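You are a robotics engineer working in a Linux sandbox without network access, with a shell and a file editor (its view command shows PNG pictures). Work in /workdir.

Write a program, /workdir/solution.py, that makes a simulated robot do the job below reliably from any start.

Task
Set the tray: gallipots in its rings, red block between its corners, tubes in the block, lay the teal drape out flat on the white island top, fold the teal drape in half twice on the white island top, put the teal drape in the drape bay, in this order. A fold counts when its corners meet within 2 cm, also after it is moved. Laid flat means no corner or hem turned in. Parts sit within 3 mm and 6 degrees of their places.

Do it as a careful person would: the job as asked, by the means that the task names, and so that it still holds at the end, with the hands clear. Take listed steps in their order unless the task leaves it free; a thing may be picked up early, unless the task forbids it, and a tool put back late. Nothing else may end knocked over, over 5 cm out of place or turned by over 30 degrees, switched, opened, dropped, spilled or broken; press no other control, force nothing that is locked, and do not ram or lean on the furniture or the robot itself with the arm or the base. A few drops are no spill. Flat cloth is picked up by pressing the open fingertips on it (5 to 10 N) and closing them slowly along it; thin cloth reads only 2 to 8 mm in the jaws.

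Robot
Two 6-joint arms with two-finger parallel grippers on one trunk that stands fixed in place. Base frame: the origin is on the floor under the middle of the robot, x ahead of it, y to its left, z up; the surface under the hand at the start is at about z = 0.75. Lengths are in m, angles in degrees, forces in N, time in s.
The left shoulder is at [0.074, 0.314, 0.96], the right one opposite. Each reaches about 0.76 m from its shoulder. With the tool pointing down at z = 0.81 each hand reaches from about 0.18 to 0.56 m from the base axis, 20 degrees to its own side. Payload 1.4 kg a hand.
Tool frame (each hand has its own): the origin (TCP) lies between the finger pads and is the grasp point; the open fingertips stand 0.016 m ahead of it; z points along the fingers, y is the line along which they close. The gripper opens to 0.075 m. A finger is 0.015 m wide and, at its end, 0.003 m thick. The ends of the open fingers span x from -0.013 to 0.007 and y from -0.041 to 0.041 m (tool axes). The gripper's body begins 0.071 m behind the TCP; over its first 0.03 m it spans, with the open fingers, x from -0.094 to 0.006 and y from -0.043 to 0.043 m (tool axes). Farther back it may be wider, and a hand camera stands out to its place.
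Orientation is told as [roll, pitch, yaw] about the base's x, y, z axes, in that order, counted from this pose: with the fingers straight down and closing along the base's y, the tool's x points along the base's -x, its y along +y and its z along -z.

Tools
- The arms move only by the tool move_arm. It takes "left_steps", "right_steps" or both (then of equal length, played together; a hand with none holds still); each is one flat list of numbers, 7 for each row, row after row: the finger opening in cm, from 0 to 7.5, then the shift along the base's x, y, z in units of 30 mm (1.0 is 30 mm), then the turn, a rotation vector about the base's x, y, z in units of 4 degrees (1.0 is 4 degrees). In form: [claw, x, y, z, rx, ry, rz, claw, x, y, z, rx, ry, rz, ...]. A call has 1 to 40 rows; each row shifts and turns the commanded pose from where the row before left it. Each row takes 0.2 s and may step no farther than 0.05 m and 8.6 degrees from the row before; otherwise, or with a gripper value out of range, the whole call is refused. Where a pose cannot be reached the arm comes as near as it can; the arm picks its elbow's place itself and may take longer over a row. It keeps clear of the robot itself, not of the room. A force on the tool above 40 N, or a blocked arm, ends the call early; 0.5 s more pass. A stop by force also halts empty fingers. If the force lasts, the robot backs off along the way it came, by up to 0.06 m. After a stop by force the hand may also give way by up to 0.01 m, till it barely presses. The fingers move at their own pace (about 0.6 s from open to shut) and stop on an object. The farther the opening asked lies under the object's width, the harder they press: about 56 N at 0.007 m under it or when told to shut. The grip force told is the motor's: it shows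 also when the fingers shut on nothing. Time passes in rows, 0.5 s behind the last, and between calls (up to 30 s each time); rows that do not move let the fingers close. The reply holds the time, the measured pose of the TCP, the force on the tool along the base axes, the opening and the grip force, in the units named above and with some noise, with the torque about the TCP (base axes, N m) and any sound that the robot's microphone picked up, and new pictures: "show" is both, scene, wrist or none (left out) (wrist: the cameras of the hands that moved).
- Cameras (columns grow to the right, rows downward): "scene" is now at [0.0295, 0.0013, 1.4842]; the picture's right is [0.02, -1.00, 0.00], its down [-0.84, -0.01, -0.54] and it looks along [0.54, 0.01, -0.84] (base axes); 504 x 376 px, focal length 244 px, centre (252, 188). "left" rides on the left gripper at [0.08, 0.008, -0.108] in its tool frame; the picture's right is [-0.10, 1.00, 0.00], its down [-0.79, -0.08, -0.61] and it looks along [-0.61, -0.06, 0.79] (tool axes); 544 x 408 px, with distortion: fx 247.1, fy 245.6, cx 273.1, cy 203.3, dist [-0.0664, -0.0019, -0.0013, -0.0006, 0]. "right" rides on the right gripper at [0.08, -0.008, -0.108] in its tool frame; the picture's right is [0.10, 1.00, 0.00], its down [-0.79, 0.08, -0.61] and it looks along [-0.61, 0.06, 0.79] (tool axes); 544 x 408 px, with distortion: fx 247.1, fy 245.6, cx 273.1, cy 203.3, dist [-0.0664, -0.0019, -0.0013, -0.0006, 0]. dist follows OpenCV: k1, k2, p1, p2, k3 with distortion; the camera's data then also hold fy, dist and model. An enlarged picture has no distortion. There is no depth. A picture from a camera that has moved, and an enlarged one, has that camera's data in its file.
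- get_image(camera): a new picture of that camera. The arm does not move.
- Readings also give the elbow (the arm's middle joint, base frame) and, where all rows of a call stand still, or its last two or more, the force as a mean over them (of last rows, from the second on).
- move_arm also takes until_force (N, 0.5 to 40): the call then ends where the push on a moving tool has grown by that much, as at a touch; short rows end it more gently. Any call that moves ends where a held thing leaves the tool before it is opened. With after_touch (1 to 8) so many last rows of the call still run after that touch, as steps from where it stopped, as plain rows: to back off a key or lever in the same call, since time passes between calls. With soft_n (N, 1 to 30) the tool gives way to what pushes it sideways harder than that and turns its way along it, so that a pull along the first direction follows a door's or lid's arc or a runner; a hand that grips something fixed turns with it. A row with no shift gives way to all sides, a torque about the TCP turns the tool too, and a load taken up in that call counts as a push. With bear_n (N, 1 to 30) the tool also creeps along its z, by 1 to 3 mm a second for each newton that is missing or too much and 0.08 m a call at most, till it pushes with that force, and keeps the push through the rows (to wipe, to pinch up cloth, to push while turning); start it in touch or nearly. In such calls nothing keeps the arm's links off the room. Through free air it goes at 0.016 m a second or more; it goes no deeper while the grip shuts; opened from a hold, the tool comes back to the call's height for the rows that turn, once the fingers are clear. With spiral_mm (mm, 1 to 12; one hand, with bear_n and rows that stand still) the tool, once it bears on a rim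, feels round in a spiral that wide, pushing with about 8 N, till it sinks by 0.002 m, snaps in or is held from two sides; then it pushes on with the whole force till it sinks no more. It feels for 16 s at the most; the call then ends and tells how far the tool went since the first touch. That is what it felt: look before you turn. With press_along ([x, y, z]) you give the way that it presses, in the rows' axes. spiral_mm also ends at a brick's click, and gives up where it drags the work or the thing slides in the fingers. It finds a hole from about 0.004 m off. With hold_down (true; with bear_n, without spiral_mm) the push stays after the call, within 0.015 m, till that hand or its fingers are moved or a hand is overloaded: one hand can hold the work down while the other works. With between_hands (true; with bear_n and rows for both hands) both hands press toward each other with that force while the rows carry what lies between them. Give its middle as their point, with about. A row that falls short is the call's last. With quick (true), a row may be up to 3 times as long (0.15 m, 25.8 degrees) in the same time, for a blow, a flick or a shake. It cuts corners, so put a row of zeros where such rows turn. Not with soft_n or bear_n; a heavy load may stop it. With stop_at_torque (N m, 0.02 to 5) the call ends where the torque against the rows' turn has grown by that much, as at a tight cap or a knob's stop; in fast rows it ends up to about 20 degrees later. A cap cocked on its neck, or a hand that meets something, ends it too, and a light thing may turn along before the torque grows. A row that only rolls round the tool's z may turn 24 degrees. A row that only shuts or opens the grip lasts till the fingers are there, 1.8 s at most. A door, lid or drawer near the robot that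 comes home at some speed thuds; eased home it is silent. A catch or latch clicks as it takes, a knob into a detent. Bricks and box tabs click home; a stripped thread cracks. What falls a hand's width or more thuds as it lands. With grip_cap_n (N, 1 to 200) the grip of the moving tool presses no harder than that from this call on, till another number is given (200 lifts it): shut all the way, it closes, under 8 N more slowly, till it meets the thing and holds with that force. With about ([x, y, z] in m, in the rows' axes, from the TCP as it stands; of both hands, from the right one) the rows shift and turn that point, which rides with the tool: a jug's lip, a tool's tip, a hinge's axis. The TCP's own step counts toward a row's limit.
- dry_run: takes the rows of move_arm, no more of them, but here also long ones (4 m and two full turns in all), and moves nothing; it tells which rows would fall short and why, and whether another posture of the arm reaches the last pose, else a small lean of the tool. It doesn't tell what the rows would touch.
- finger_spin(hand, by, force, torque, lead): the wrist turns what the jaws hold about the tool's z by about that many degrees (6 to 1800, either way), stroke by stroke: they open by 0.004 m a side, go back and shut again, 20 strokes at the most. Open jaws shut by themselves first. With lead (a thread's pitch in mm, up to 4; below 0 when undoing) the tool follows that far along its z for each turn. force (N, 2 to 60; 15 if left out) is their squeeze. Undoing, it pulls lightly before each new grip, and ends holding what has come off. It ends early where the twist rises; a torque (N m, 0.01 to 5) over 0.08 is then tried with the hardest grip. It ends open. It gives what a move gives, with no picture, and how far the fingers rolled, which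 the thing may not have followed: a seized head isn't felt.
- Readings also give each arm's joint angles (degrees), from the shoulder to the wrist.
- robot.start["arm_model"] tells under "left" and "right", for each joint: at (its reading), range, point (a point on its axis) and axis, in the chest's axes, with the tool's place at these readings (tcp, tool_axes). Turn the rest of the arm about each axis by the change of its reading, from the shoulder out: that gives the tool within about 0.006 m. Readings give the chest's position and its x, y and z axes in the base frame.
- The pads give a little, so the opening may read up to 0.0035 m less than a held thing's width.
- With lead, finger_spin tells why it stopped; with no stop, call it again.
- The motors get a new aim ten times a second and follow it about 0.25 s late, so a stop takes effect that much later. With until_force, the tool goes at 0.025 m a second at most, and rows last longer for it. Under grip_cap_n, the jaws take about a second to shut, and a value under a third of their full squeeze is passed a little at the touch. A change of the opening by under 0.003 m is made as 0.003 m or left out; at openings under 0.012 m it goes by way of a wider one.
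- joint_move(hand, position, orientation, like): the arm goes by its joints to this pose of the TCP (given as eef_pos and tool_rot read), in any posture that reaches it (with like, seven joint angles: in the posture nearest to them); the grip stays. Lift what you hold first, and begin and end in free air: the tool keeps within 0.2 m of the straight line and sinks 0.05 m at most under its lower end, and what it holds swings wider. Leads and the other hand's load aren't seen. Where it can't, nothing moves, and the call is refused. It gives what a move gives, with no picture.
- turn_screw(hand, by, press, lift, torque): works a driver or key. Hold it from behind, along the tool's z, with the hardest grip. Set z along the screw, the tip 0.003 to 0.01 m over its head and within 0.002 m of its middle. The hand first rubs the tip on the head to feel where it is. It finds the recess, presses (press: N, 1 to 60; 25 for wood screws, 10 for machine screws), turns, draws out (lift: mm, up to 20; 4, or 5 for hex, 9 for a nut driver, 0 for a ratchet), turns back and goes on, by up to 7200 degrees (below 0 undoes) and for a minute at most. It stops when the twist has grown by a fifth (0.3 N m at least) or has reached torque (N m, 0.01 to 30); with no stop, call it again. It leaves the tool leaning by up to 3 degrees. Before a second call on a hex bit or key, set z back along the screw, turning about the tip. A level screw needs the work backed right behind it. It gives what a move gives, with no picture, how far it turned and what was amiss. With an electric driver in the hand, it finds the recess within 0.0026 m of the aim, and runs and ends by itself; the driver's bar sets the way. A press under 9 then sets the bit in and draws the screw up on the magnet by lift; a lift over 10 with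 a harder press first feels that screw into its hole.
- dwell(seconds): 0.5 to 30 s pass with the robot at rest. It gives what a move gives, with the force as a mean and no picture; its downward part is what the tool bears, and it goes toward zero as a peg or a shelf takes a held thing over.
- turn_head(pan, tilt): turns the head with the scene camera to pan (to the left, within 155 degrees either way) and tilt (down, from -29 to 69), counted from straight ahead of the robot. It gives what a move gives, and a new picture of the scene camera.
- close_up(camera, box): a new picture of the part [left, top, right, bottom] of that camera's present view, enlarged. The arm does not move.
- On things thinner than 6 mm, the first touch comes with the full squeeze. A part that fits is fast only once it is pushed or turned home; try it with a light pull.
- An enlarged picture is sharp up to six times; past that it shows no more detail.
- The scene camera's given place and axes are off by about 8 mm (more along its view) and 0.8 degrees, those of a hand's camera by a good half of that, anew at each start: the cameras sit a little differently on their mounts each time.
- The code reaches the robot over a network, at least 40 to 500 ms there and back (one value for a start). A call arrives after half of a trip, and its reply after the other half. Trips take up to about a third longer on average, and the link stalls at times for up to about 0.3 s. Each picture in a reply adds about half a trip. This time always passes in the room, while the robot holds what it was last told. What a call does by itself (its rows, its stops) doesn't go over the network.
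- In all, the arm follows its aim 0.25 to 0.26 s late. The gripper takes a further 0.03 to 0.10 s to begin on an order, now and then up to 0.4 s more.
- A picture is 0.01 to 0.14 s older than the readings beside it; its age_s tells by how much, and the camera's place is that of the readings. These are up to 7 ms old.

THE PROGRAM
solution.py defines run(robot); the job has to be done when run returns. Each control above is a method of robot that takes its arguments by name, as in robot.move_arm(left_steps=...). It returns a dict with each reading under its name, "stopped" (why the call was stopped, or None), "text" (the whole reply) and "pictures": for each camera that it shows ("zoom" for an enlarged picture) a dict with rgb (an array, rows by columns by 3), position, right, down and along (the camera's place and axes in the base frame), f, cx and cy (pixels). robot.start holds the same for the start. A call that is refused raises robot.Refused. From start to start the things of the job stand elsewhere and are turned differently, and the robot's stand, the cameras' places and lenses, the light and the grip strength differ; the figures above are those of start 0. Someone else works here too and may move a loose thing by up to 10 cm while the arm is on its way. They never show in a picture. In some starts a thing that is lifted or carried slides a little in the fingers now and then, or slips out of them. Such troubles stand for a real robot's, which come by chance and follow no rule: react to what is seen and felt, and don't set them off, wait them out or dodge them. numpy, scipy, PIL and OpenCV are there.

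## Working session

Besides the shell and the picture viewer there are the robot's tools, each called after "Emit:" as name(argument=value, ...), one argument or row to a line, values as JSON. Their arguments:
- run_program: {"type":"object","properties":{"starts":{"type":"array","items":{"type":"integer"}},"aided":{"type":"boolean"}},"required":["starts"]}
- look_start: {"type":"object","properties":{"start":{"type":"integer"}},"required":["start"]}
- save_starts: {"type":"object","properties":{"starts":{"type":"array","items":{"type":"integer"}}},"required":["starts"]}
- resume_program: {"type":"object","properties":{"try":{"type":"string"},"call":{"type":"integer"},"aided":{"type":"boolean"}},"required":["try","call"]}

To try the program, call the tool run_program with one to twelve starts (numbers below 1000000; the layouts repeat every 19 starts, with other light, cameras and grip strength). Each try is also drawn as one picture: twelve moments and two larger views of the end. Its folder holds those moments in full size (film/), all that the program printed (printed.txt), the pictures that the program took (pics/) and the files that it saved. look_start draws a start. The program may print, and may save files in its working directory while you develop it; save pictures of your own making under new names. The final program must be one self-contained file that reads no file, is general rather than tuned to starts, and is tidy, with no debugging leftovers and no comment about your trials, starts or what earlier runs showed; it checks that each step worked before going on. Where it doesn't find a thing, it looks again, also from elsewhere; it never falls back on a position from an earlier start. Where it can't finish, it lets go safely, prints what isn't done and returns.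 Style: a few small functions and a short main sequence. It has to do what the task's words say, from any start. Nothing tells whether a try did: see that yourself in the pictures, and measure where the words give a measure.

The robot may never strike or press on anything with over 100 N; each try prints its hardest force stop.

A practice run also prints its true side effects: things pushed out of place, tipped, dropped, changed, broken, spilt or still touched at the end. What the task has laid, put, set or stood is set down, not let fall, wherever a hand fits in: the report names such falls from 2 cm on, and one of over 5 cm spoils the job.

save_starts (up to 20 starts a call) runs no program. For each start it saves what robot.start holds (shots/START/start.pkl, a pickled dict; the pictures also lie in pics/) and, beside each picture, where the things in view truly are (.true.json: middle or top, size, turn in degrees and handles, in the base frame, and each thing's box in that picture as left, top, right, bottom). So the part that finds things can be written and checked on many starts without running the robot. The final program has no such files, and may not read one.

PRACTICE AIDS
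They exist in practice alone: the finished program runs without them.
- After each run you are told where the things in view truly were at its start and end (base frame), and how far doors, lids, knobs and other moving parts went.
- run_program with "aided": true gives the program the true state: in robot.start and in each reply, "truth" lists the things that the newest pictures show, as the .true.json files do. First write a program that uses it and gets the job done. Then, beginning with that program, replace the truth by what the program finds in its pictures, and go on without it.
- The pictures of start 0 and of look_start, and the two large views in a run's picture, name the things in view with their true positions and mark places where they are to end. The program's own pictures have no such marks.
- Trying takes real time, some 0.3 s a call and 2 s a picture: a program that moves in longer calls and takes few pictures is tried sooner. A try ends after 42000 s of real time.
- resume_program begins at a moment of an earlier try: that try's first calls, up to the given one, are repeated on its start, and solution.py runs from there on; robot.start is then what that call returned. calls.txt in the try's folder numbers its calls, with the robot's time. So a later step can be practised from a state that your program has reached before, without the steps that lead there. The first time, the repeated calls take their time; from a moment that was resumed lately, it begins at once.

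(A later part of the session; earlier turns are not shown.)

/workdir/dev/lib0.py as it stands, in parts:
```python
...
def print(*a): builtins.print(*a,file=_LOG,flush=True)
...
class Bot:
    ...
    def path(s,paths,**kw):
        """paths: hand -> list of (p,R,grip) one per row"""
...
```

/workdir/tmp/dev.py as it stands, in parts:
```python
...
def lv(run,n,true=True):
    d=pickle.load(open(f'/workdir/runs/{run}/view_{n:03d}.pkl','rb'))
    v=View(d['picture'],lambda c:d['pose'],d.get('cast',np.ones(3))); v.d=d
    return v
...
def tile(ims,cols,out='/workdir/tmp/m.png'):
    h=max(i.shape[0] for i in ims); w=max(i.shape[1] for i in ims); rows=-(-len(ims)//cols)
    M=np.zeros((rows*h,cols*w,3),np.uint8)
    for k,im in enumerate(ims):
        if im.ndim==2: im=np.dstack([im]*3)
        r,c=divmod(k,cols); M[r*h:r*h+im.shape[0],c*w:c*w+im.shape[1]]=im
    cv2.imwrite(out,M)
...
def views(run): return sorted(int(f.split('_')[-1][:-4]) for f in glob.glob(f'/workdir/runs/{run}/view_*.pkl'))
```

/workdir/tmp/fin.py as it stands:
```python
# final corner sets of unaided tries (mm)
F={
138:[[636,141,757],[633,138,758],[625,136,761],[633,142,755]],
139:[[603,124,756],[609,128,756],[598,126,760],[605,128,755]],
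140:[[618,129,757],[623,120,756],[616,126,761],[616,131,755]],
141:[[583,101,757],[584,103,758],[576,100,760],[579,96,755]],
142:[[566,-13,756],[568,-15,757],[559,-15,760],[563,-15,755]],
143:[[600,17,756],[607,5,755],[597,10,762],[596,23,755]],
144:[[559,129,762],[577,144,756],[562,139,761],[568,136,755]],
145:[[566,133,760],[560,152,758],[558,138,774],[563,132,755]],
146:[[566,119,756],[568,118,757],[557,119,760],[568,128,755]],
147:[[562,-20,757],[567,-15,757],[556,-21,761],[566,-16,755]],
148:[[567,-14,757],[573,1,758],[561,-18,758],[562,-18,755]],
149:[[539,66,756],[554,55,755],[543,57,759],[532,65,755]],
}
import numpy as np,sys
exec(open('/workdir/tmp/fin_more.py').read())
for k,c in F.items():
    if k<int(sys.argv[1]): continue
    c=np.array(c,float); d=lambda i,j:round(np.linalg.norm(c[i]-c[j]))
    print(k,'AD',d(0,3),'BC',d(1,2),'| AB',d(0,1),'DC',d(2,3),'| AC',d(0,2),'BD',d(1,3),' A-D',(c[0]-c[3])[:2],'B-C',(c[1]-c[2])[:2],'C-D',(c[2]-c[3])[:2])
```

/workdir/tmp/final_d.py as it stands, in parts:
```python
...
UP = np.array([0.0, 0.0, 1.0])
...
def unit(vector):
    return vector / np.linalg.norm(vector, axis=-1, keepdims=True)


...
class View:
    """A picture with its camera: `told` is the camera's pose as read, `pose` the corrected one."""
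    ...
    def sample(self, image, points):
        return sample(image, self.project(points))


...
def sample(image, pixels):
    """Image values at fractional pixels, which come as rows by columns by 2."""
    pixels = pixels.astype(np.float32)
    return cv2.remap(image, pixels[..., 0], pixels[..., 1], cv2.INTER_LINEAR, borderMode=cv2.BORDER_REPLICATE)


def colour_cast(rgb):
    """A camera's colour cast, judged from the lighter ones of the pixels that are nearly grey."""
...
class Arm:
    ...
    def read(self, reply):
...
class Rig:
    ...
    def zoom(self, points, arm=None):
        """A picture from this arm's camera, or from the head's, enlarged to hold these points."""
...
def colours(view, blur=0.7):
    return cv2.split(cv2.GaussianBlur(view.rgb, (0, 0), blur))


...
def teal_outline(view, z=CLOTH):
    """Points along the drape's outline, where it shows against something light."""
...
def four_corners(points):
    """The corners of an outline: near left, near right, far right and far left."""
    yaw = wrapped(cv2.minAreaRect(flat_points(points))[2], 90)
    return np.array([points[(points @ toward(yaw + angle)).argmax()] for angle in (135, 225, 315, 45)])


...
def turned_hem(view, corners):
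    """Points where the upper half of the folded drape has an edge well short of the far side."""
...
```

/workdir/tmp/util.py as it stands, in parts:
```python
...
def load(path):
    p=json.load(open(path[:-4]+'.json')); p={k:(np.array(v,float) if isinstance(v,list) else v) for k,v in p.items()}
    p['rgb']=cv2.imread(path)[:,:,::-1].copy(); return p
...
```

View /workdir/tmp/m.png

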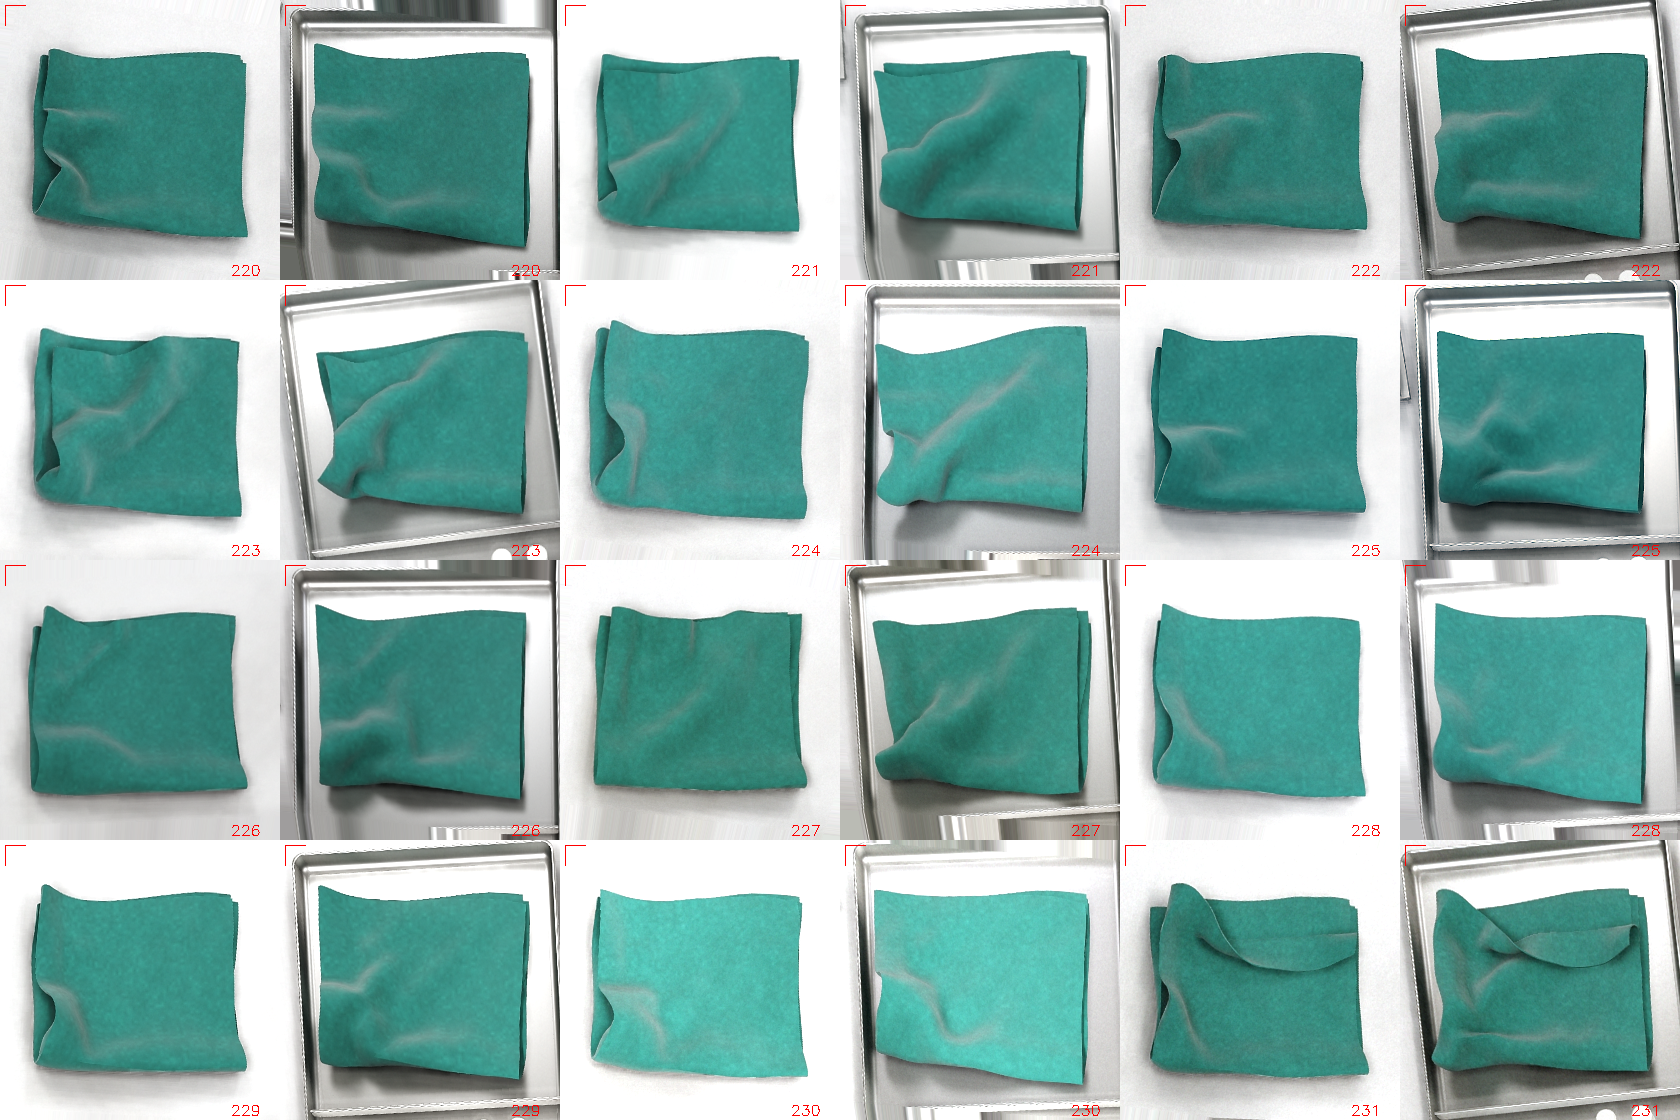

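```bash
cd /workdir && sed -i 's/c=np.array(c,float);/c=np.array(c,float).reshape(4,3);/' tmp/fin.py && python3 tmp/fin.py 220; cat dev/p4_drape_sight.py; cat tmp/fp.py; ls runs/167_start231/pics | grep png | tail -50 | tr '\n' ' '
```

```text
220 AD 6 BC 15 | AB 5 DC 9 | AC 10 BD 8  A-D [ 4. -4.] B-C [14.  4.] C-D [-6. -5.]
221 AD 6 BC 16 | AB 19 DC 14 | AC 12 BD 15  A-D [-3. -3.] B-C [14.  7.] C-D [-9.  7.]
222 AD 9 BC 10 | AB 4 DC 10 | AC 8 BD 8  A-D [-1. -9.] B-C [ 9. -1.] C-D [-7. -6.]
223 AD 2 BC 15 | AB 5 DC 15 | AC 13 BD 4  A-D [-1. -2.] B-C [13.  8.] C-D [-13.  -5.]
224 AD 3 BC 14 | AB 10 DC 14 | AC 13 BD 8  A-D [-1. -3.] B-C [11.  9.] C-D [-13.  -2.]
225 AD 9 BC 8 | AB 4 DC 8 | AC 5 BD 13  A-D [9. 2.] B-C [7. 0.] C-D [6. 1.]
226 AD 4 BC 10 | AB 5 DC 5 | AC 5 BD 9  A-D [ 3. -2.] B-C [ 9. -3.] C-D [-1.  0.]
227 AD 12 BC 13 | AB 12 DC 14 | AC 14 BD 20  A-D [11.  2.] B-C [13.  1.] C-D [ 2. 12.]
228 AD 2 BC 10 | AB 5 DC 7 | AC 7 BD 6  A-D [1. 1.] B-C [ 9. -1.] C-D [-4.  1.]
229 AD 8 BC 13 | AB 8 DC 6 | AC 8 BD 15  A-D [ 8. -2.] B-C [12.  2.] C-D [2. 2.]
230 AD 3 BC 12 | AB 4 DC 8 | AC 9 BD 8  A-D [3. 1.] B-C [11. -2.] C-D [-4.  4.]
231 AD 6 BC 69 | AB 11 DC 64 | AC 63 BD 16  A-D [1. 6.] B-C [67. -2.] C-D [-59.  16.]


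# ---------------------------------------------------------------- seeing the drape

CLOTH = TOP + 0.002                 # height of the drape's hems
DRAPE = np.array([0.412, 0.353])    # its length and width
FLAT = np.array([0.415, 0.353])     # the sides of its outline as it lies open
STRIP = np.array([0.362, 0.199])    # the same once it is folded and turned


def teal_mask(view):
    """The drape's pixels, with those that its sheen makes pale."""
    red, green, blue = colours(view)
    hue, strength = (blue < 1.12 * green) & (blue > red), (green - red - 4) / (green + red + 1)
    _, labels = cv2.connectedComponents((hue & (strength > 0.075)).astype(np.uint8))
    sure = np.bincount(labels[hue & (strength > 0.22)], minlength=labels.max() + 1)
    return (sure > np.maximum(20, 0.02 * np.bincount(labels.ravel())))[labels] & (labels > 0)


def teal_outline(view, z=CLOTH):
    """Points along the drape's outline, where it shows against something light."""
    mask = teal_mask(view)
    if mask.sum() < 100:
        return np.zeros((0, 3))
    pixels = outline(view, mask, view.rgb[..., 0])
    lightest = cv2.dilate(colours(view)[0], np.ones((17, 17)))[tuple(np.round(pixels).astype(int).T[::-1])]
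    return view.on_level(pixels[lightest > 1.3 * np.median(view.rgb[..., 0][mask]) + 15], z)


def picture_drape(rig):
    """An enlarged picture of the drape from the head, and the drape's outline in it."""
    for view in head_views(rig):
        patches = [view.on_level(pixels_of(blob), CLOTH) for blob in blobs(teal_mask(view), 300)]
        patch = next((patch for patch in patches if np.linalg.norm(patch.mean(0)[:2]) < 0.85), None)
        if patch is not None and view.shows(view.project(patch)).all():
            hull = cv2.convexHull(flat_points(patch))
            close = rig.zoom(np.vstack([patch + [0.03, 0.03, 0], patch - [0.03, 0.03, 0]]))
            points = teal_outline(close)
            points = points[[cv2.pointPolygonTest(hull, point, True) > -0.015 for point in flat_points(points)]]
            if len(points) > 100:
                return close, points
    raise Failed("the drape was not found")


def survey_drape(rig):
    return picture_drape(rig)[1]


def near_hem(points):
    """The left and right ends of the widest side that faces the robot and is about straight."""
    hull = cv2.approxPolyDP(cv2.convexHull(flat_points(points)), 0.005, True)[:, 0]
    hull = np.c_[hull, np.full(len(hull), CLOTH)]
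    sides = [(a, b) for a in hull for b in hull
             if a[1] > b[1] and ((a - hull) @ np.cross(unit(a - b), UP)).max() < 0.022]
    return max(sides, key=lambda side: side[0][1] - side[1][1])


def four_corners(points):
    """The corners of an outline: near left, near right, far right and far left."""
    yaw = wrapped(cv2.minAreaRect(flat_points(points))[2], 90)
    return np.array([points[(points @ toward(yaw + angle)).argmax()] for angle in (135, 225, 315, 45)])


def side_lengths(corners):
    return np.linalg.norm(corners - np.roll(corners, -1, axis=0), axis=1)


def sight_corner(points, guess, along, inward, doubt):
    """The corner of an outline, near the guess, from which its sides run these two ways; or None."""
    near = points[np.linalg.norm((points - guess)[:, :2], axis=1) < doubt + 0.015]
    if not len(near):
        return None
    tip = corner = near[(near @ (along + inward)).argmin()]
    for way, across in ((along, inward), (inward, along)):
        run, aside = (points - tip) @ way, (points - tip) @ across
        aside = aside[(np.abs(run - 0.02) < 0.011) & (np.abs(aside + 0.4 * run) < run)]
        if len(aside) < 3:
            return None
        corner = corner + across * np.median(aside)
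    return corner if apart(corner, guess) < doubt else None


def sight_hem(points, guess, inward, doubt=0.03):
    """The point of an outline that lies straight in or out from the guess; or None."""
    depth, aside = (points - guess) @ inward, (points - guess) @ np.cross(UP, inward)
    depth = depth[(np.abs(aside) < 0.025) & (np.abs(depth) < doubt)]
    return guess + inward * np.median(depth) if len(depth) >= 6 else None


def has_size(points, sides, play):
    """Whether an outline is a rectangle with these sides, ahead and across, so that nothing is turned in or out."""
    corners = four_corners(points)
    polygon = flat_points(corners)
    astray = np.percentile([abs(cv2.pointPolygonTest(polygon, point, True)) for point in flat_points(points)], 99)
    log('NOTE size', ((side_lengths(corners) - np.tile(sides[::-1], 2)) * 1000).round(), round(astray * 1000))
    return max(*np.abs(side_lengths(corners) - np.tile(sides[::-1], 2)), astray - 0.005) < play


def blunt_corners(points):
    """Tells for each corner whether its tip is turned in."""
    corners = four_corners(points)
    return [np.ptp(points[(points - corner) @ way < 0.006] @ np.cross(UP, way)) > 0.023
            for corner, way in zip(corners, unit(corners.mean(0) - corners))]


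def turned_hem(view, corners):
    """Points where the upper half of the folded drape has an edge well short of the far side."""
    back = unit([1, 1, -1, -1] @ corners)
    grid = np.linspace(corners[3], corners[2], 300)[12:-12] + np.arange(0.025, 0.095, 0.001)[:, None, None] * back
    shade = cv2.blur(np.log(view.sample(colours(view)[1], grid) + 10), (7, 1))
    edges = np.abs(shade[3:] - shade[:-3]) > 0.1
    return grid[3:][edges & (edges.any(0).sum() > 20)]
# fp.py RUN_START mode cols scale [from to]: pictures of a final-build run; mode h = head zooms, w = wrist
import sys,glob,json,cv2,numpy as np
def tile(ims,cols,out='/workdir/tmp/m.png'):
    h=max(i.shape[0] for i in ims); w=max(i.shape[1] for i in ims); rows=-(-len(ims)//cols)
    M=np.zeros((rows*h,cols*w,3),np.uint8)
    for k,im in enumerate(ims):
        r,c=divmod(k,cols); M[r*h:r*h+im.shape[0],c*w:c*w+im.shape[1]]=im
    cv2.imwrite(out,M)
run=sys.argv[1].replace('_','_start'); mode=sys.argv[2]; cols=int(sys.argv[3]); W=int(sys.argv[4])
lo,hi=(int(sys.argv[5]),int(sys.argv[6])) if len(sys.argv)>5 else (0,9999)
ims=[]
for f in sorted(glob.glob(f'/workdir/runs/{run}/pics/*.png')):
    n=int(f.split('/')[-1][:3])
    if not lo<=n<=hi: continue
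    j=json.load(open(f[:-3]+'json')); head=j['position'][2]>1.35
    if (mode=='h' and head and 'zoom' in f) or (mode=='w' and not head) or mode=='a':
        im=cv2.imread(f); s=W/max(im.shape[1],im.shape[0]*4/3); im=cv2.resize(im,None,fx=s,fy=s,interpolation=cv2.INTER_AREA); cv2.putText(im,f.split('/')[-1][:-4],(3,12),0,0.42,(0,0,255)); ims.append(im)
print(len(ims)); tile(ims,cols)
301_left.png 303_right.png 304_left.png 313_scene.png 314_zoom.png 322_scene.png 323_zoom.png 324_scene.png 325_zoom.png 326_scene.png 327_zoom.png 339_scene.png 340_zoom.png 347_scene.png 348_zoom.png 349_scene.png 350_zoom.png 351_scene.png 352_zoom.png 354_left.png 362_scene.png 363_zoom.png 367_right.png 369_right.png 372_right.png 382_scene.png 383_zoom.png 387_left.png 389_left.png 392_left.png 407_right.png 408_left.png 410_right.png 411_left.png 412_zoom.png 414_right.png 415_left.png 416_zoom.png 418_right.png 419_left.png 422_right.png 430_scene.png 431_zoom.png 432_scene.png 433_zoom.png 442_scene.png 443_zoom.png 445_left.png 464_scene.png 465_zoom.png 
```

```bash
cd /workdir && python3 tmp/fp.py 167_231 a 5 360 362 432
```

```text
24
```

View /workdir/tmp/m.png

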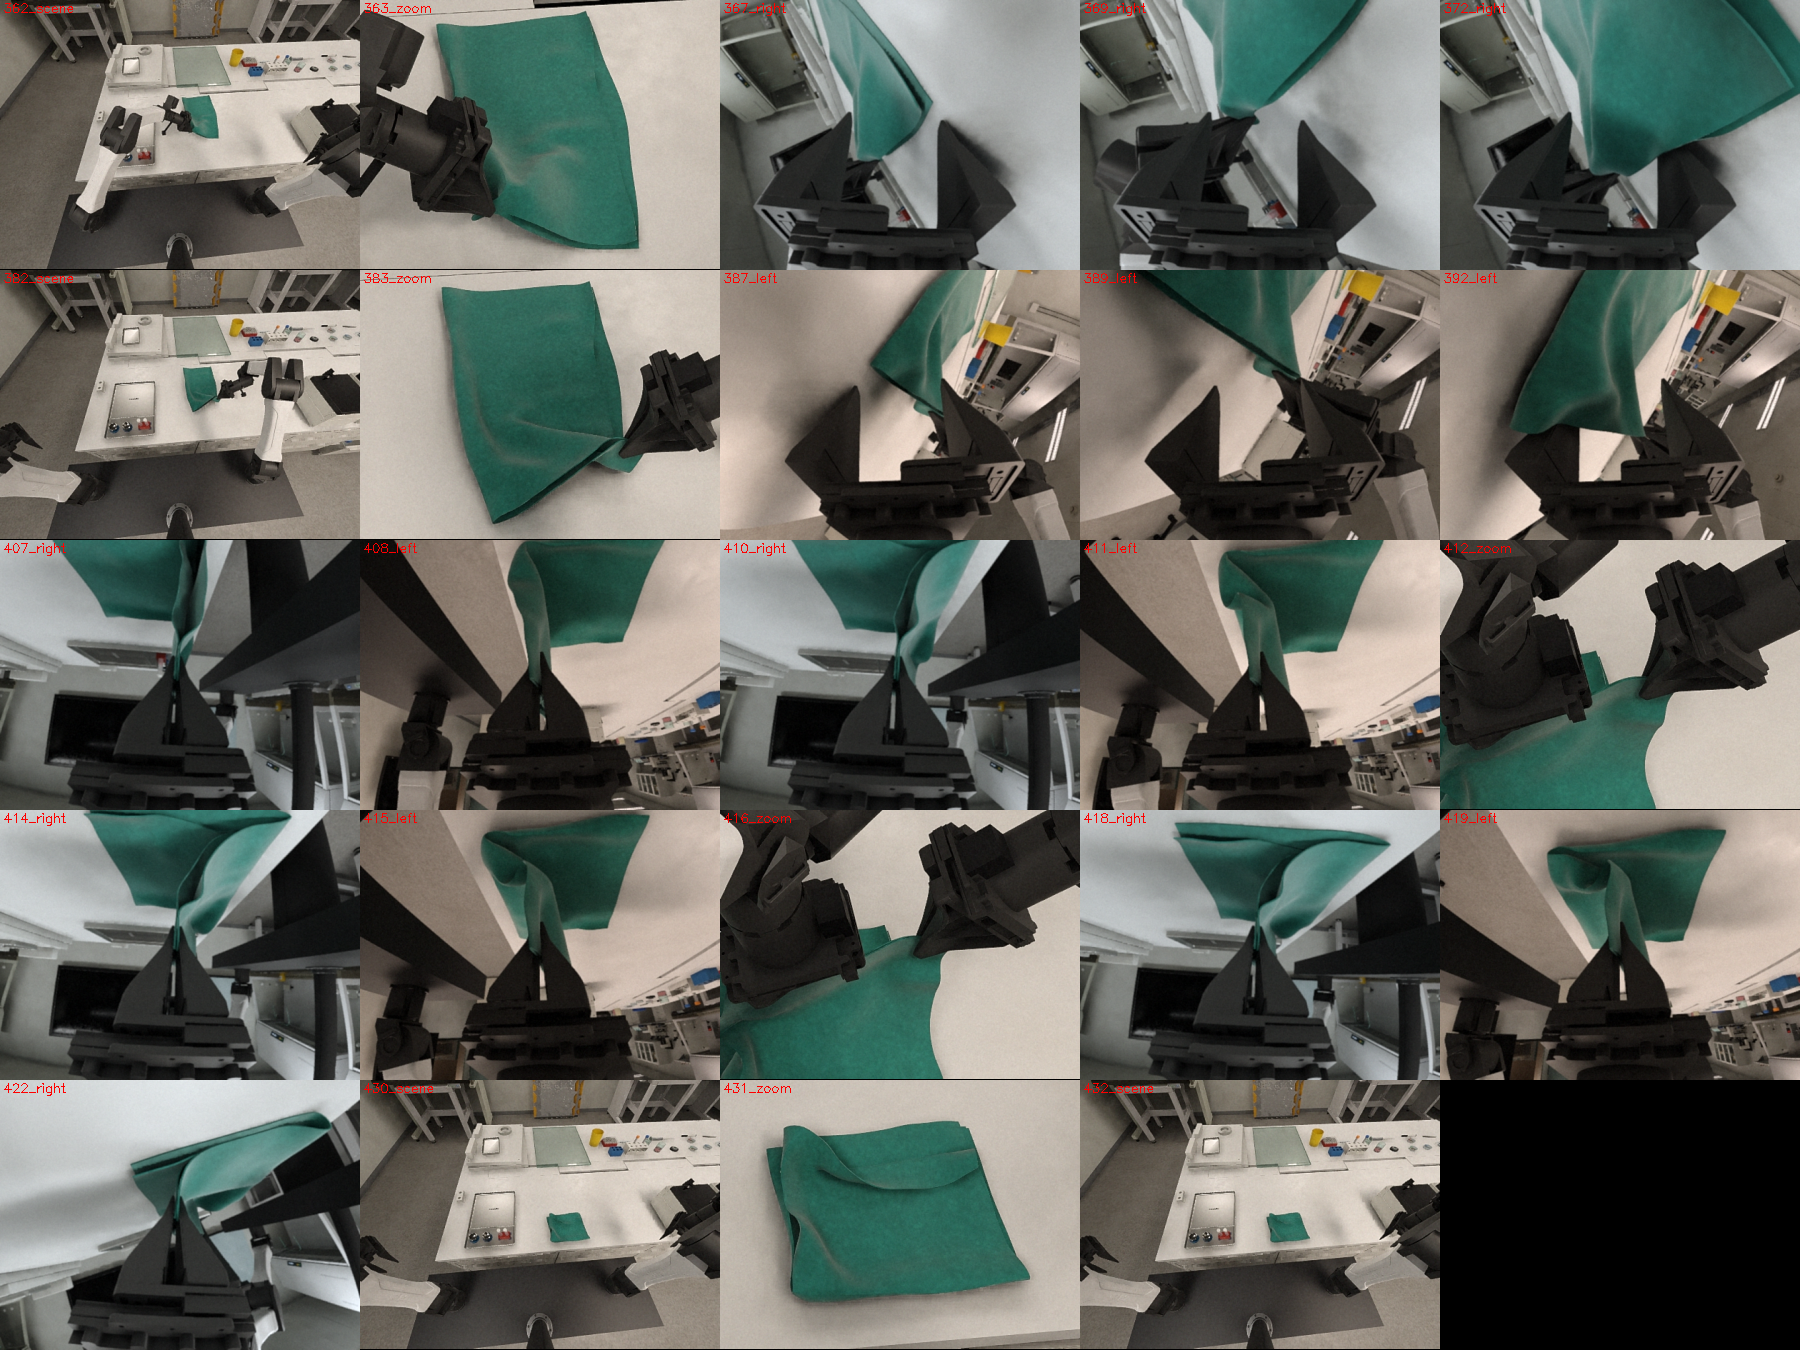

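```bash
cd /workdir && cat tmp/fs.py; cat r.sh; cat dev/e47.py; cat tmp/x7.py; cat dev/d0.py | head -120
```

```text
# fs.py RUN: top-down views (1 px = 1 mm, grid 20 mm) of the packet after fold 2 and in the bay, final-build runs
exec(open('/workdir/tmp/dev.py').read())
import json
def log(*a): pass
ims=[]
for d in sorted(glob.glob(f'/workdir/runs/{sys.argv[1]}_start*')):
    if 'Stopped' in open(d+'/printed.txt').read(): continue
    L=[f for f in sorted(glob.glob(d+'/pics/*zoom.png')) if json.load(open(f[:-3]+'json'))['position'][2]>1.35]
    for f in (L[-3],L[-1]):
        j=json.load(open(f[:-3]+'json')); j['rgb']=cv2.imread(f)[...,::-1]
        v=View(j,lambda c:c,colour_cast(j['rgb'])); p=v.on_level(pixels_of(teal_mask(v)),.758); c=four_corners(p); m=c.mean(0)
        w=unit(c[2]-c[1]+c[3]-c[0]); a=np.cross(UP,w); t=np.arange(140,-140,-1)/1000
        im=np.clip(v.sample(v.rgb,m+t[:,None,None]*w+t[None,:,None]*a)[...,::-1]*1.35,0,255).astype(np.uint8).copy()
        cv2.putText(im,d[-3:],(230,275),0,0.5,(0,0,255)); cv2.line(im,(5,5),(25,5),(0,0,255)); cv2.line(im,(5,5),(5,25),(0,0,255)); ims.append(im)
tile(ims,6)
#!/bin/bash
# resume build: r.sh 065_2:fold1,065_0:46 files...
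cd /workdir; python3 - "$1" <<'PY'
import sys,base64,pickle,re,glob,numpy as np
L=[]
for item in sys.argv[1].split(','):
    r,d=item.split(':'); r=r.replace('_','_start')
    if d.isdigit():
        v=pickle.load(open(f'runs/{r}/view_{int(d):03d}.pkl','rb')); casts={}
        for f in sorted(glob.glob(f'runs/{r}/view_*.pkl')):
            w=pickle.load(open(f,'rb')); casts[w['side'] or 'scene']=w['cast']
            if len(casts)==3: break
        o=v['state'][0]['obstacles']; x=o[72,:3]-o[0,:3]; x/=np.linalg.norm(x); T=np.eye(4); T[:3,:3]=np.c_[x,np.cross([0,0,1],x),[0,0,1]]; T[:3,3]=o[0,:3]-T[:3,:3]@[-0.057,0.13,0.010]
        st=dict(arms=v['state'],head=v['head'],casts=casts,n=int(d),tray=T)
    else: st=pickle.load(open(f'runs/{r}/{d}.pkl','rb'))
    st['name']=d; st['run']=r
    m=re.search(rf"^{st['n']} ([0-9.]+)",open(f'runs/{r}/calls.txt').read(),re.M); st['time']=float(m.group(1)) if m else 0
    L.append(base64.b64encode(pickle.dumps(st))); print(r,d,'call',st['n'],st['time'])
open('tmp/state.py','w').write(f'STATE={L!r}\n')
PY
shift; ./b.sh tmp/state.py "$@"
P['play']=0.04
@guarded
def run(robot):
    rig,tray,name=resumed(robot); chain(rig,tray,*[fold_once,turn_strip,fold_again,stow][['lay_flat','fold_once','turned','fold_again'].index(name):3])
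exec(open('/workdir/tmp/dev.py').read())
import re
def log(*a): pass
ims=[]
for d in sorted(sum((glob.glob(f'/workdir/runs/{r}*') for r in sys.argv[1:]),[])):
    run=d.split('/')[-1]; T=open(d+'/log.txt').read()
    if 'PEEKZ' not in T: continue
    n=int(re.findall(r'PEEKZ (\d+)',T)[-1]); ks=[k for k in views(run) if k>n]; v=lv(run,ks[1]); c=four_corners(teal_outline(v)).mean(0)
    g=np.stack(np.meshgrid(np.linspace(.14,-.14,280),np.linspace(.14,-.14,280),indexing='ij'),-1); P=np.concatenate([g,np.zeros((280,280,1))],-1)+c
    q=v.project(P.reshape(-1,3)).reshape(280,280,2).astype(np.float32); im=cv2.remap(bgr(v),q[...,0],q[...,1],cv2.INTER_LINEAR); im=np.clip(im*(150/np.median(im[100:180,100:180,1])),0,255).astype(np.uint8)
    mx=re.findall(r'NOTE fold_again .* max (\d+)',T)
    cv2.putText(im,run.replace('start','')+' '+''.join(mx),(3,12),0,0.42,(0,0,255)); ims.append(im)
tile(ims,6)
FREE=[None]; BOX=[None]; P={}
def V(name,default): return P.get(name,default)
NAMES={GALLIPOT:'steel gallipot',BLOCK:'red tube block',TUBE:'flushing tube'}
def check(part,tray,pose):
    if not TRUTH: return
    O=level(np.array(TRUTH['transfer tray'][0]['centre'])+[-0.1277,-0.0012,0],FLOOR); c=placed(np.linalg.inv(tray)@pose,UP*part.size[2]/2)
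    if part is TUBE: O=np.array(TRUTH['red tube block'][0]['centre'])-UP*0.014-CORNERS
    t=min(TRUTH[NAMES[part]],key=lambda t:np.linalg.norm(t['centre']-O-c))
    log('NOTE    true-est',((t['centre']-O-c)*1000).round(1),'tilt',t['tilt'])
def failed():
    import traceback; e=sys.exc_info()[1]; log('NOTE FAILED',repr(e),[(fr.name,fr.lineno) for fr in traceback.extract_tb(e.__traceback__)])
def guarded(f):
    def run(robot):
        try: f(robot)
        except Exception: failed()
    return run
def mm(v): return (np.asarray(v)*1000).round().astype(int).tolist()
FOUR=((0,3),(1,3),(2,3)); TWO=((0,3),(1,2))
def pairs(rig,name,ps=TWO):
    if not TRUTH: return
    c=corners(rig); log('NOTE',name,[mm(c[a]-c[b]) for a,b in ps],'max',int(1000*max(np.linalg.norm(c[a]-c[b]) for a,b in (ps if len(ps)==2 else [(i,j) for i in range(4) for j in range(i)]))))
def note_free(hold,corner,free):
    if not TRUTH: return
    c=np.array(TRUTH['teal drape'][0]['own_corners']); true=c[np.linalg.norm(c-free[hold],axis=1).argmin()]
    log('NOTE free',hold.arm.side,None if corner is None else (mm((corner-free[hold])[:2]),mm((corner-true)[:2])))
def note_release(rig,ends):
    if TRUTH: corners(rig)
    f=FREE[0]; FREE[0]=None
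    if BOX[0] is not None: log('PEEKM', rig.zoom(BOX[0]).n); log('PEEKR', rig.look(rig.right).n)
    log('NOTE release',[(mm(h.tip-(f[h] if f else 0)),'took',mm([h.taken,h.reach]),'z',h.arm.pose[:3,2].round(2).tolist(),'y',h.arm.pose[:3,1].round(2).tolist()) for h in ends])
def peek(rig,arm):
    if TRUTH: log('PEEKW',rig.zoom(placed(arm.pose,[[0,0.06,0.05],[0,-0.06,0.05],[0,0,-0.03]]),arm).n)
def hang(rig):
    if TRUTH:
        c=corners(rig); m=c[:2].mean(0); log('NOTE key hang',mm(c[:2,2]-TOP),'C',mm(c[2]-level(c[1],TOP)),'D',mm(c[3]-level(c[0],TOP))); log('PEEKH',_N[0])
def stage(rig,tray,name):
    name='turned' if name=='turn_strip' else name
    ps=dict(lay_flat=((0,1),(3,2)),fold_once=TWO,turned=TWO,fold_again=FOUR,fold_strip=FOUR,stow=FOUR).get(name)
    if ps:
        if name=='stow': survey_drape(rig)
        if name!='lay_flat': log('PEEK',_N[0])
        pairs(None,name,ps)
    dump(rig,name,tray=tray)
def set_tubes(rig,tray):
    for arm in rig.arms: arm.obstacles = np.vstack([rim_balls(tray), *(part.balls(tray @ frame(place)) for part, place in PLACES)]) + [0, 0, 0, 0.003]
def resumed(robot):
    rig,st=restore(robot); return rig,st['tray'],st['name']
def chain(rig,tray,*steps):
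    for f in steps: f(rig,tray); stage(rig,tray,f.__name__)
LAYOUTS={0: [0.434, -0.245], 1: [0.413, -0.225], 2: [0.353, -0.274], 3: [0.429, -0.178], 4: [0.443, -0.259], 5: [0.461, -0.187], 6: [0.432, -0.176], 7: [0.428, -0.198], 8: [0.418, -0.247], 9: [0.462, -0.344], 10: [0.485, -0.261], 11: [0.469, -0.171], 12: [0.436, -0.18], 13: [0.36, -0.146], 14: [0.379, -0.332], 15: [0.414, -0.339], 16: [0.407, -0.274], 17: [0.376, -0.252], 18: [0.411, -0.253]}
def layout(robot):
    c=np.array([t for t in robot.start['truth'] if t['name']=='teal drape'][0]['centre'][:2])
    return min(LAYOUTS,key=lambda k:np.linalg.norm(c-LAYOUTS[k]))
main=run; run=guarded(main)
def peek_held(fold):
    h=fold.holds[1]
    if fold.length<0.4: log('PEEKG',fold.rig.zoom(h.tip+np.outer([-0.06,0.06],[1,1,0])).n)
```

```bash
cd /workdir && cat > tmp/pk.py <<'E'
# collects packet pictures after fold 2
exec(open('/workdir/tmp/dev.py').read())
import json,re,os
def log(*a): pass
def packets(lo=150):
    for d in sorted(glob.glob('/workdir/runs/1[5-9]?_start*')):
        run=d.split('/')[-1]
        if int(run[:3])<lo: continue
        try:
            if os.path.exists(d+'/log.txt'):
                T=open(d+'/log.txt').read()
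                if 'PEEKZ' not in T: continue
                n=int(re.findall(r'PEEKZ (\d+)',T)[-1]); ks=[k for k in views(run) if k>n]; v=lv(run,ks[1])
                tag=''.join(re.findall(r'NOTE fold_again .* max (\d+)',T))
            else:
                if 'Stopped' in open(d+'/printed.txt').read(): continue
                f=[f for f in sorted(glob.glob(d+'/pics/*zoom.png')) if json.load(open(f[:-3]+'json'))['position'][2]>1.35][-4]
                j=json.load(open(f[:-3]+'json')); j['rgb']=cv2.imread(f)[...,::-1]
                v=View(j,lambda c:c,colour_cast(j['rgb'])); tag='F'
            yield run.replace('start','')+' '+tag,v
        except Exception as e: pass
E
cat > tmp/pk1.py <<'E'
exec(open('/workdir/tmp/pk.py').read())
R=[]
for name,v in packets():
    corners=four_corners(teal_outline(v))
    back = unit([1, 1, -1, -1] @ corners); side=np.cross(UP,back)
    grid = corners[2]+np.arange(0.11,0.012,-0.001)[None,:,None]*unit(corners[3]-corners[2]) + np.arange(0.025, 0.095, 0.001)[:, None, None] * back
    shade = cv2.blur(np.log(v.sample(colours(v)[1], grid) + 10), (7, 1))
    e=np.abs(shade[3:] - shade[:-3]).max(0)
    s=np.sort(e)[::-1]
    m=corners.mean(0); t=np.arange(140,-140,-1)/1000; w=-back; a=np.cross(UP,w)
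    im=v.sample(v.rgb,m+t[:,None,None]*w+t[None,:,None]*a)[...,::-1]; im=np.clip(im*150/np.median(im[100:180,100:180,1]),0,255).astype(np.uint8).copy()
    cv2.putText(im,f'{name} {s[20]:.2f} {s[40]:.2f} n{len(turned_hem(v,corners))}',(3,12),0,0.42,(0,0,255))
    R.append((s[20],s[40],name,im))
R.sort(key=lambda r:-r[0]); print(len(R)); print([(r[2],round(float(r[0]),2),round(float(r[1]),2)) for r in R[:40]])
tile([r[3] for r in R[:24]],6)
E
python3 tmp/pk1.py
```

```text
126
[('167_231 F', 0.51, 0.45), ('153_185 F', 0.16, 0.09), ('156_187 ', 0.15, 0.11), ('161_173 11', 0.12, 0.06), ('160_187 33', 0.1, 0.07), ('153_187 F', 0.09, 0.08), ('161_151 39', 0.08, 0.07), ('156_181 ', 0.07, 0.06), ('153_189 F', 0.06, 0.05), ('165_212 F', 0.06, 0.05), ('160_193 31', 0.06, 0.05), ('164_193 15', 0.06, 0.05), ('166_205 10', 0.06, 0.05), ('167_222 F', 0.06, 0.05), ('166_215 7', 0.06, 0.05), ('157_187 15', 0.06, 0.05), ('161_181 23', 0.06, 0.05), ('163_204 F', 0.06, 0.05), ('161_187 7', 0.06, 0.05), ('166_213 12', 0.06, 0.05), ('167_223 F', 0.06, 0.05), ('165_208 F', 0.06, 0.05), ('163_206 F', 0.05, 0.04), ('165_219 F', 0.05, 0.05), ('162_160 17', 0.05, 0.05), ('165_218 F', 0.05, 0.05), ('162_193 10', 0.05, 0.05), ('153_181 F', 0.05, 0.05), ('164_151 8', 0.05, 0.04), ('166_203 13', 0.05, 0.04), ('165_213 F', 0.05, 0.05), ('156_193 27', 0.05, 0.04), ('160_160 20', 0.05, 0.05), ('161_160 20', 0.05, 0.05), ('162_187 13', 0.05, 0.05), ('166_217 10', 0.05, 0.04), ('156_186 15', 0.05, 0.05), ('164_205 17', 0.05, 0.04), ('167_228 F', 0.05, 0.04), ('161_193 13', 0.05, 0.04)]
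```

View /workdir/tmp/m.png

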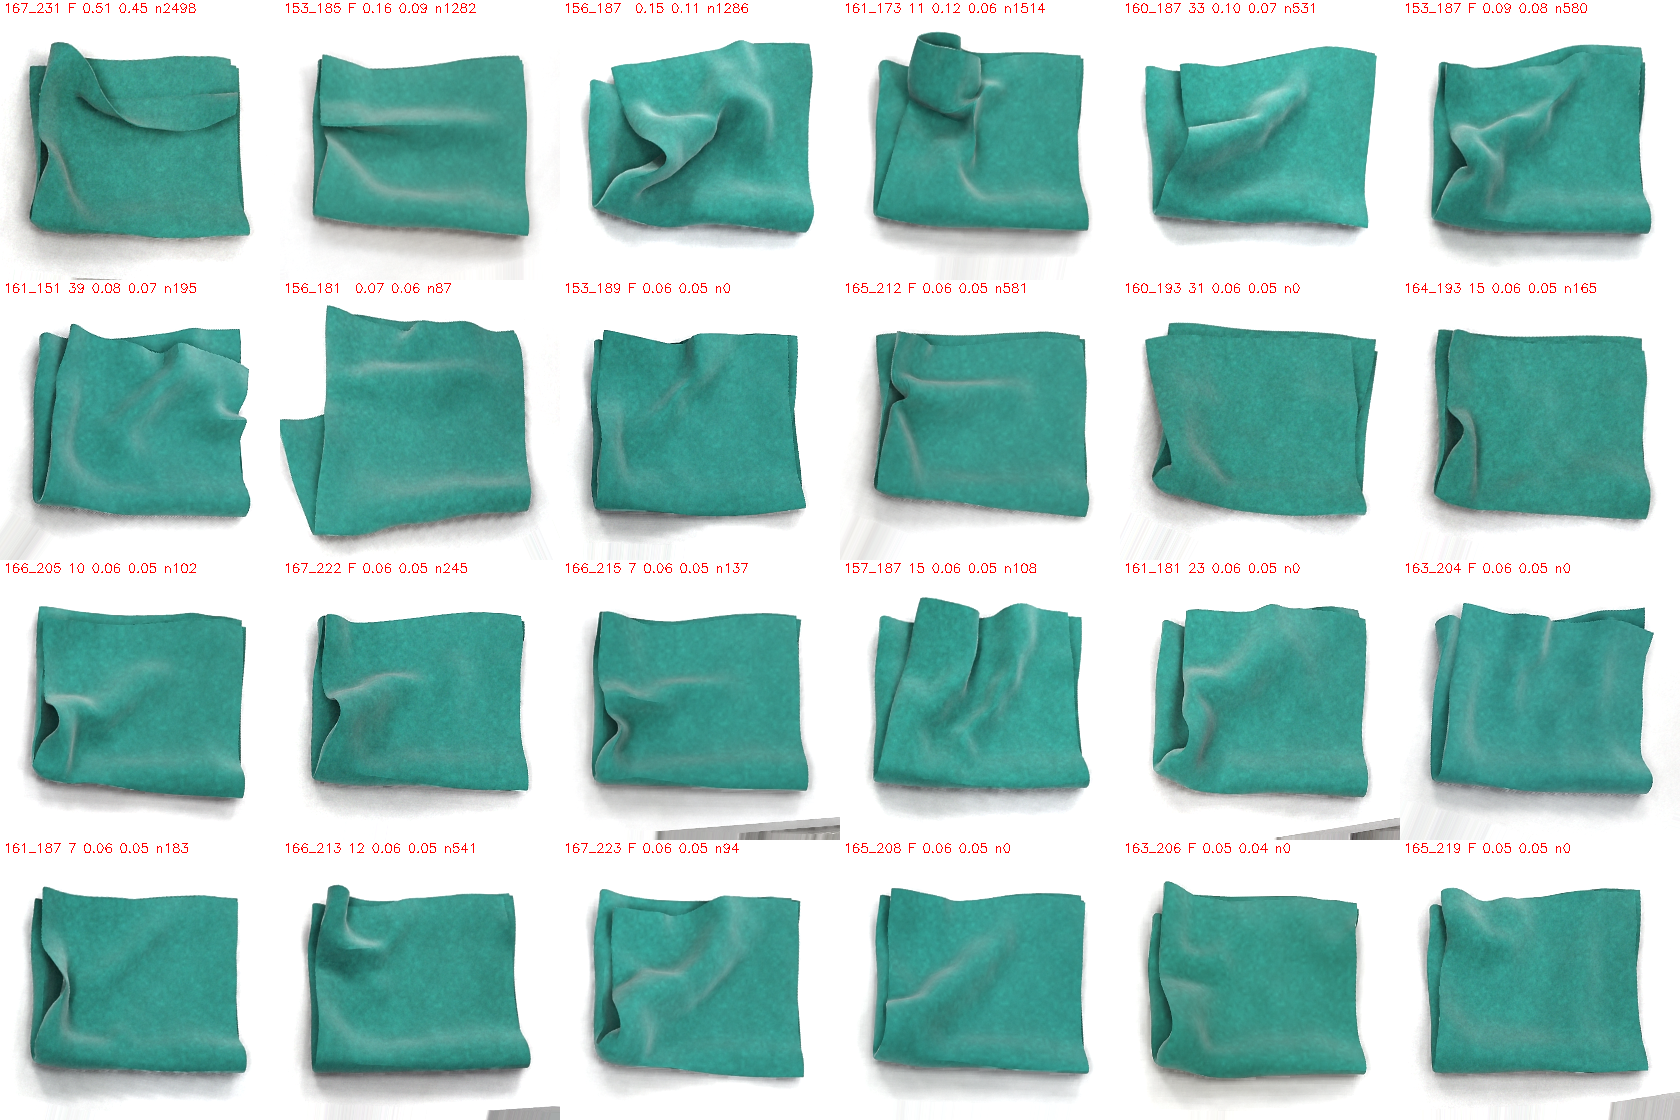

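```bash
cd /workdir && cp dev/p5_drape.py tmp/p5_w37.py && cp dev/p4_drape_sight.py tmp/p4_w37.py && cat tmp/ed.py && cat b.sh && grep -n "def restore" -A22 dev/*.py | head -60; grep -n "def dump" -A10 dev/*.py | head -20; sed -n 380,396p runs/167_start231/calls.txt | cut -c1-150
```

```text
import re
def load(n):
    global s,path
    import glob; path=glob.glob(f'/workdir/dev/{n}*.py')[0]; s=open(path).read()
def save(): open(path,'w').write(s)
def rep(a,b):
    global s
    assert s.count(a)==1,(s.count(a),a)
    s=s.replace(a,b); save()
def cut(name,new=''):
    global s
    m=re.search(rf'^def {name}\(.*?(?=^[^\s]|\Z)',s[:],re.S|re.M); s=s[:m.start()]+(new.strip('\n')+'\n\n\n' if new else '')+s[m.end():]; save()
#!/bin/bash
# development build: parts + debug hooks + experiment
cd /workdir; cat dev/p[0-9]_*.py dev/dbg.py "$@" > solution.py; python3 -m py_compile solution.py && python3 tmp/undef.py solution.py && date
dev/dbg.py:45:def restore(robot):
dev/dbg.py-46-    import base64
dev/dbg.py-47-    sts=[pickle.loads(base64.b64decode(x)) for x in STATE]
dev/dbg.py-48-    st=min(sts,key=lambda st:sum(np.abs(np.radians(robot.start[d['side']+'_joint angles'])[JOINTS]-d['angles']).sum() for d in st['arms'])+abs(st['time']-robot.start['time'])*(0.01 if st['time'] else 0))
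dev/dbg.py-49-    rig=Rig.__new__(Rig); rig.robot=robot; rig.arms=[]
dev/dbg.py-50-    for d in st['arms']:
dev/dbg.py-51-        a=Arm.__new__(Arm); a.obstacles=np.zeros((0,4)); a.__dict__.update(d); rig.arms.append(a)
dev/dbg.py-52-    rig.left,rig.right=rig.arms; rig.head_errors=st['head']; _N[0]=st['n']
dev/dbg.py-53-    rig.casts=st.get('casts') or {c:np.ones(3) for c in('scene','left','right')}
dev/dbg.py-54-    rig.eyes={}
dev/dbg.py-55-    for a,e in zip(rig.arms,st.get('eyes',[None,None])):
dev/dbg.py-56-        if e is None: rig.eyes[a]=(rig.look(a),a.pose); continue
dev/dbg.py-57-        v=View.__new__(View); v.pose,v.lens,v.dist,v.size=e[:4]; rig.eyes[a]=(v,e[4])
dev/dbg.py-58-    rig.look()
dev/dbg.py-59-    return rig,st
dev/dbg.py-60-def corners(rig=None):
dev/dbg.py-61-    if not TRUTH: return np.zeros((4,3))
dev/dbg.py-62-    if rig: rig.look()
dev/dbg.py-63-    t=TRUTH['teal drape'][0]; c=np.array(t['own_corners'])
dev/dbg.py-64-    log('DRAPE',(c[:,:3]*1000).round().astype(int).tolist(),{k:v for k,v in t.items() if k not in('name','corners','own_corners','box','centre','size')})
dev/dbg.py-65-    return c
dev/dbg.py-66-def snap(rig,pts=None):
dev/dbg.py-67-    c=corners(rig) if pts is None else pts
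dev/dbg.py:38:def dump(rig,name,**extra):
dev/dbg.py-39-    pickle.dump(dict(arms=[{k:v for k,v in a.__dict__.items()} for a in rig.arms],head=rig.head_errors,casts=rig.casts,eyes=[(rig.eyes[a][0].pose,rig.eyes[a][0].lens,rig.eyes[a][0].dist,rig.eyes[a][0].size,rig.eyes[a][1]) for a in rig.arms],n=_N[0],**extra),open(name+'.pkl','wb'))
dev/dbg.py-40-    log('DUMP',name,'at call',_N[0])
dev/dbg.py-41-def drape_truth(rig):
dev/dbg.py-42-    t=TRUTH.get('teal drape')
dev/dbg.py-43-    if t: log('DRAPE',{k:v for k,v in t[0].items() if k not in('name','corners')}); return np.array(t[0]['own_corners'])
dev/dbg.py-44-
dev/dbg.py-45-def restore(robot):
dev/dbg.py-46-    import base64
dev/dbg.py-47-    sts=[pickle.loads(base64.b64decode(x)) for x in STATE]
dev/dbg.py-48-    st=min(sts,key=lambda st:sum(np.abs(np.radians(robot.start[d['side']+'_joint angles'])[JOINTS]-d['angles']).sum() for d in st['arms'])+abs(st['time']-robot.start['time'])*(0.01 if st['time'] else 0))
380 562.0 s get_image
381 562.1 s get_image
382 564.1 s move_arm
383 565.1 s move_arm
384 565.1 s get_image
385 566.0 s move_arm
386 566.9 s move_arm
387 572.8 s move_arm
388 575.9 s move_arm
389 581.7 s move_arm
390 587.7 s move_arm
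391 588.8 s turn_head
392 588.9 s close_up
393 590.0 s turn_head
394 590.0 s close_up
395 593.3 s move_arm
396 594.3 s move_arm
```

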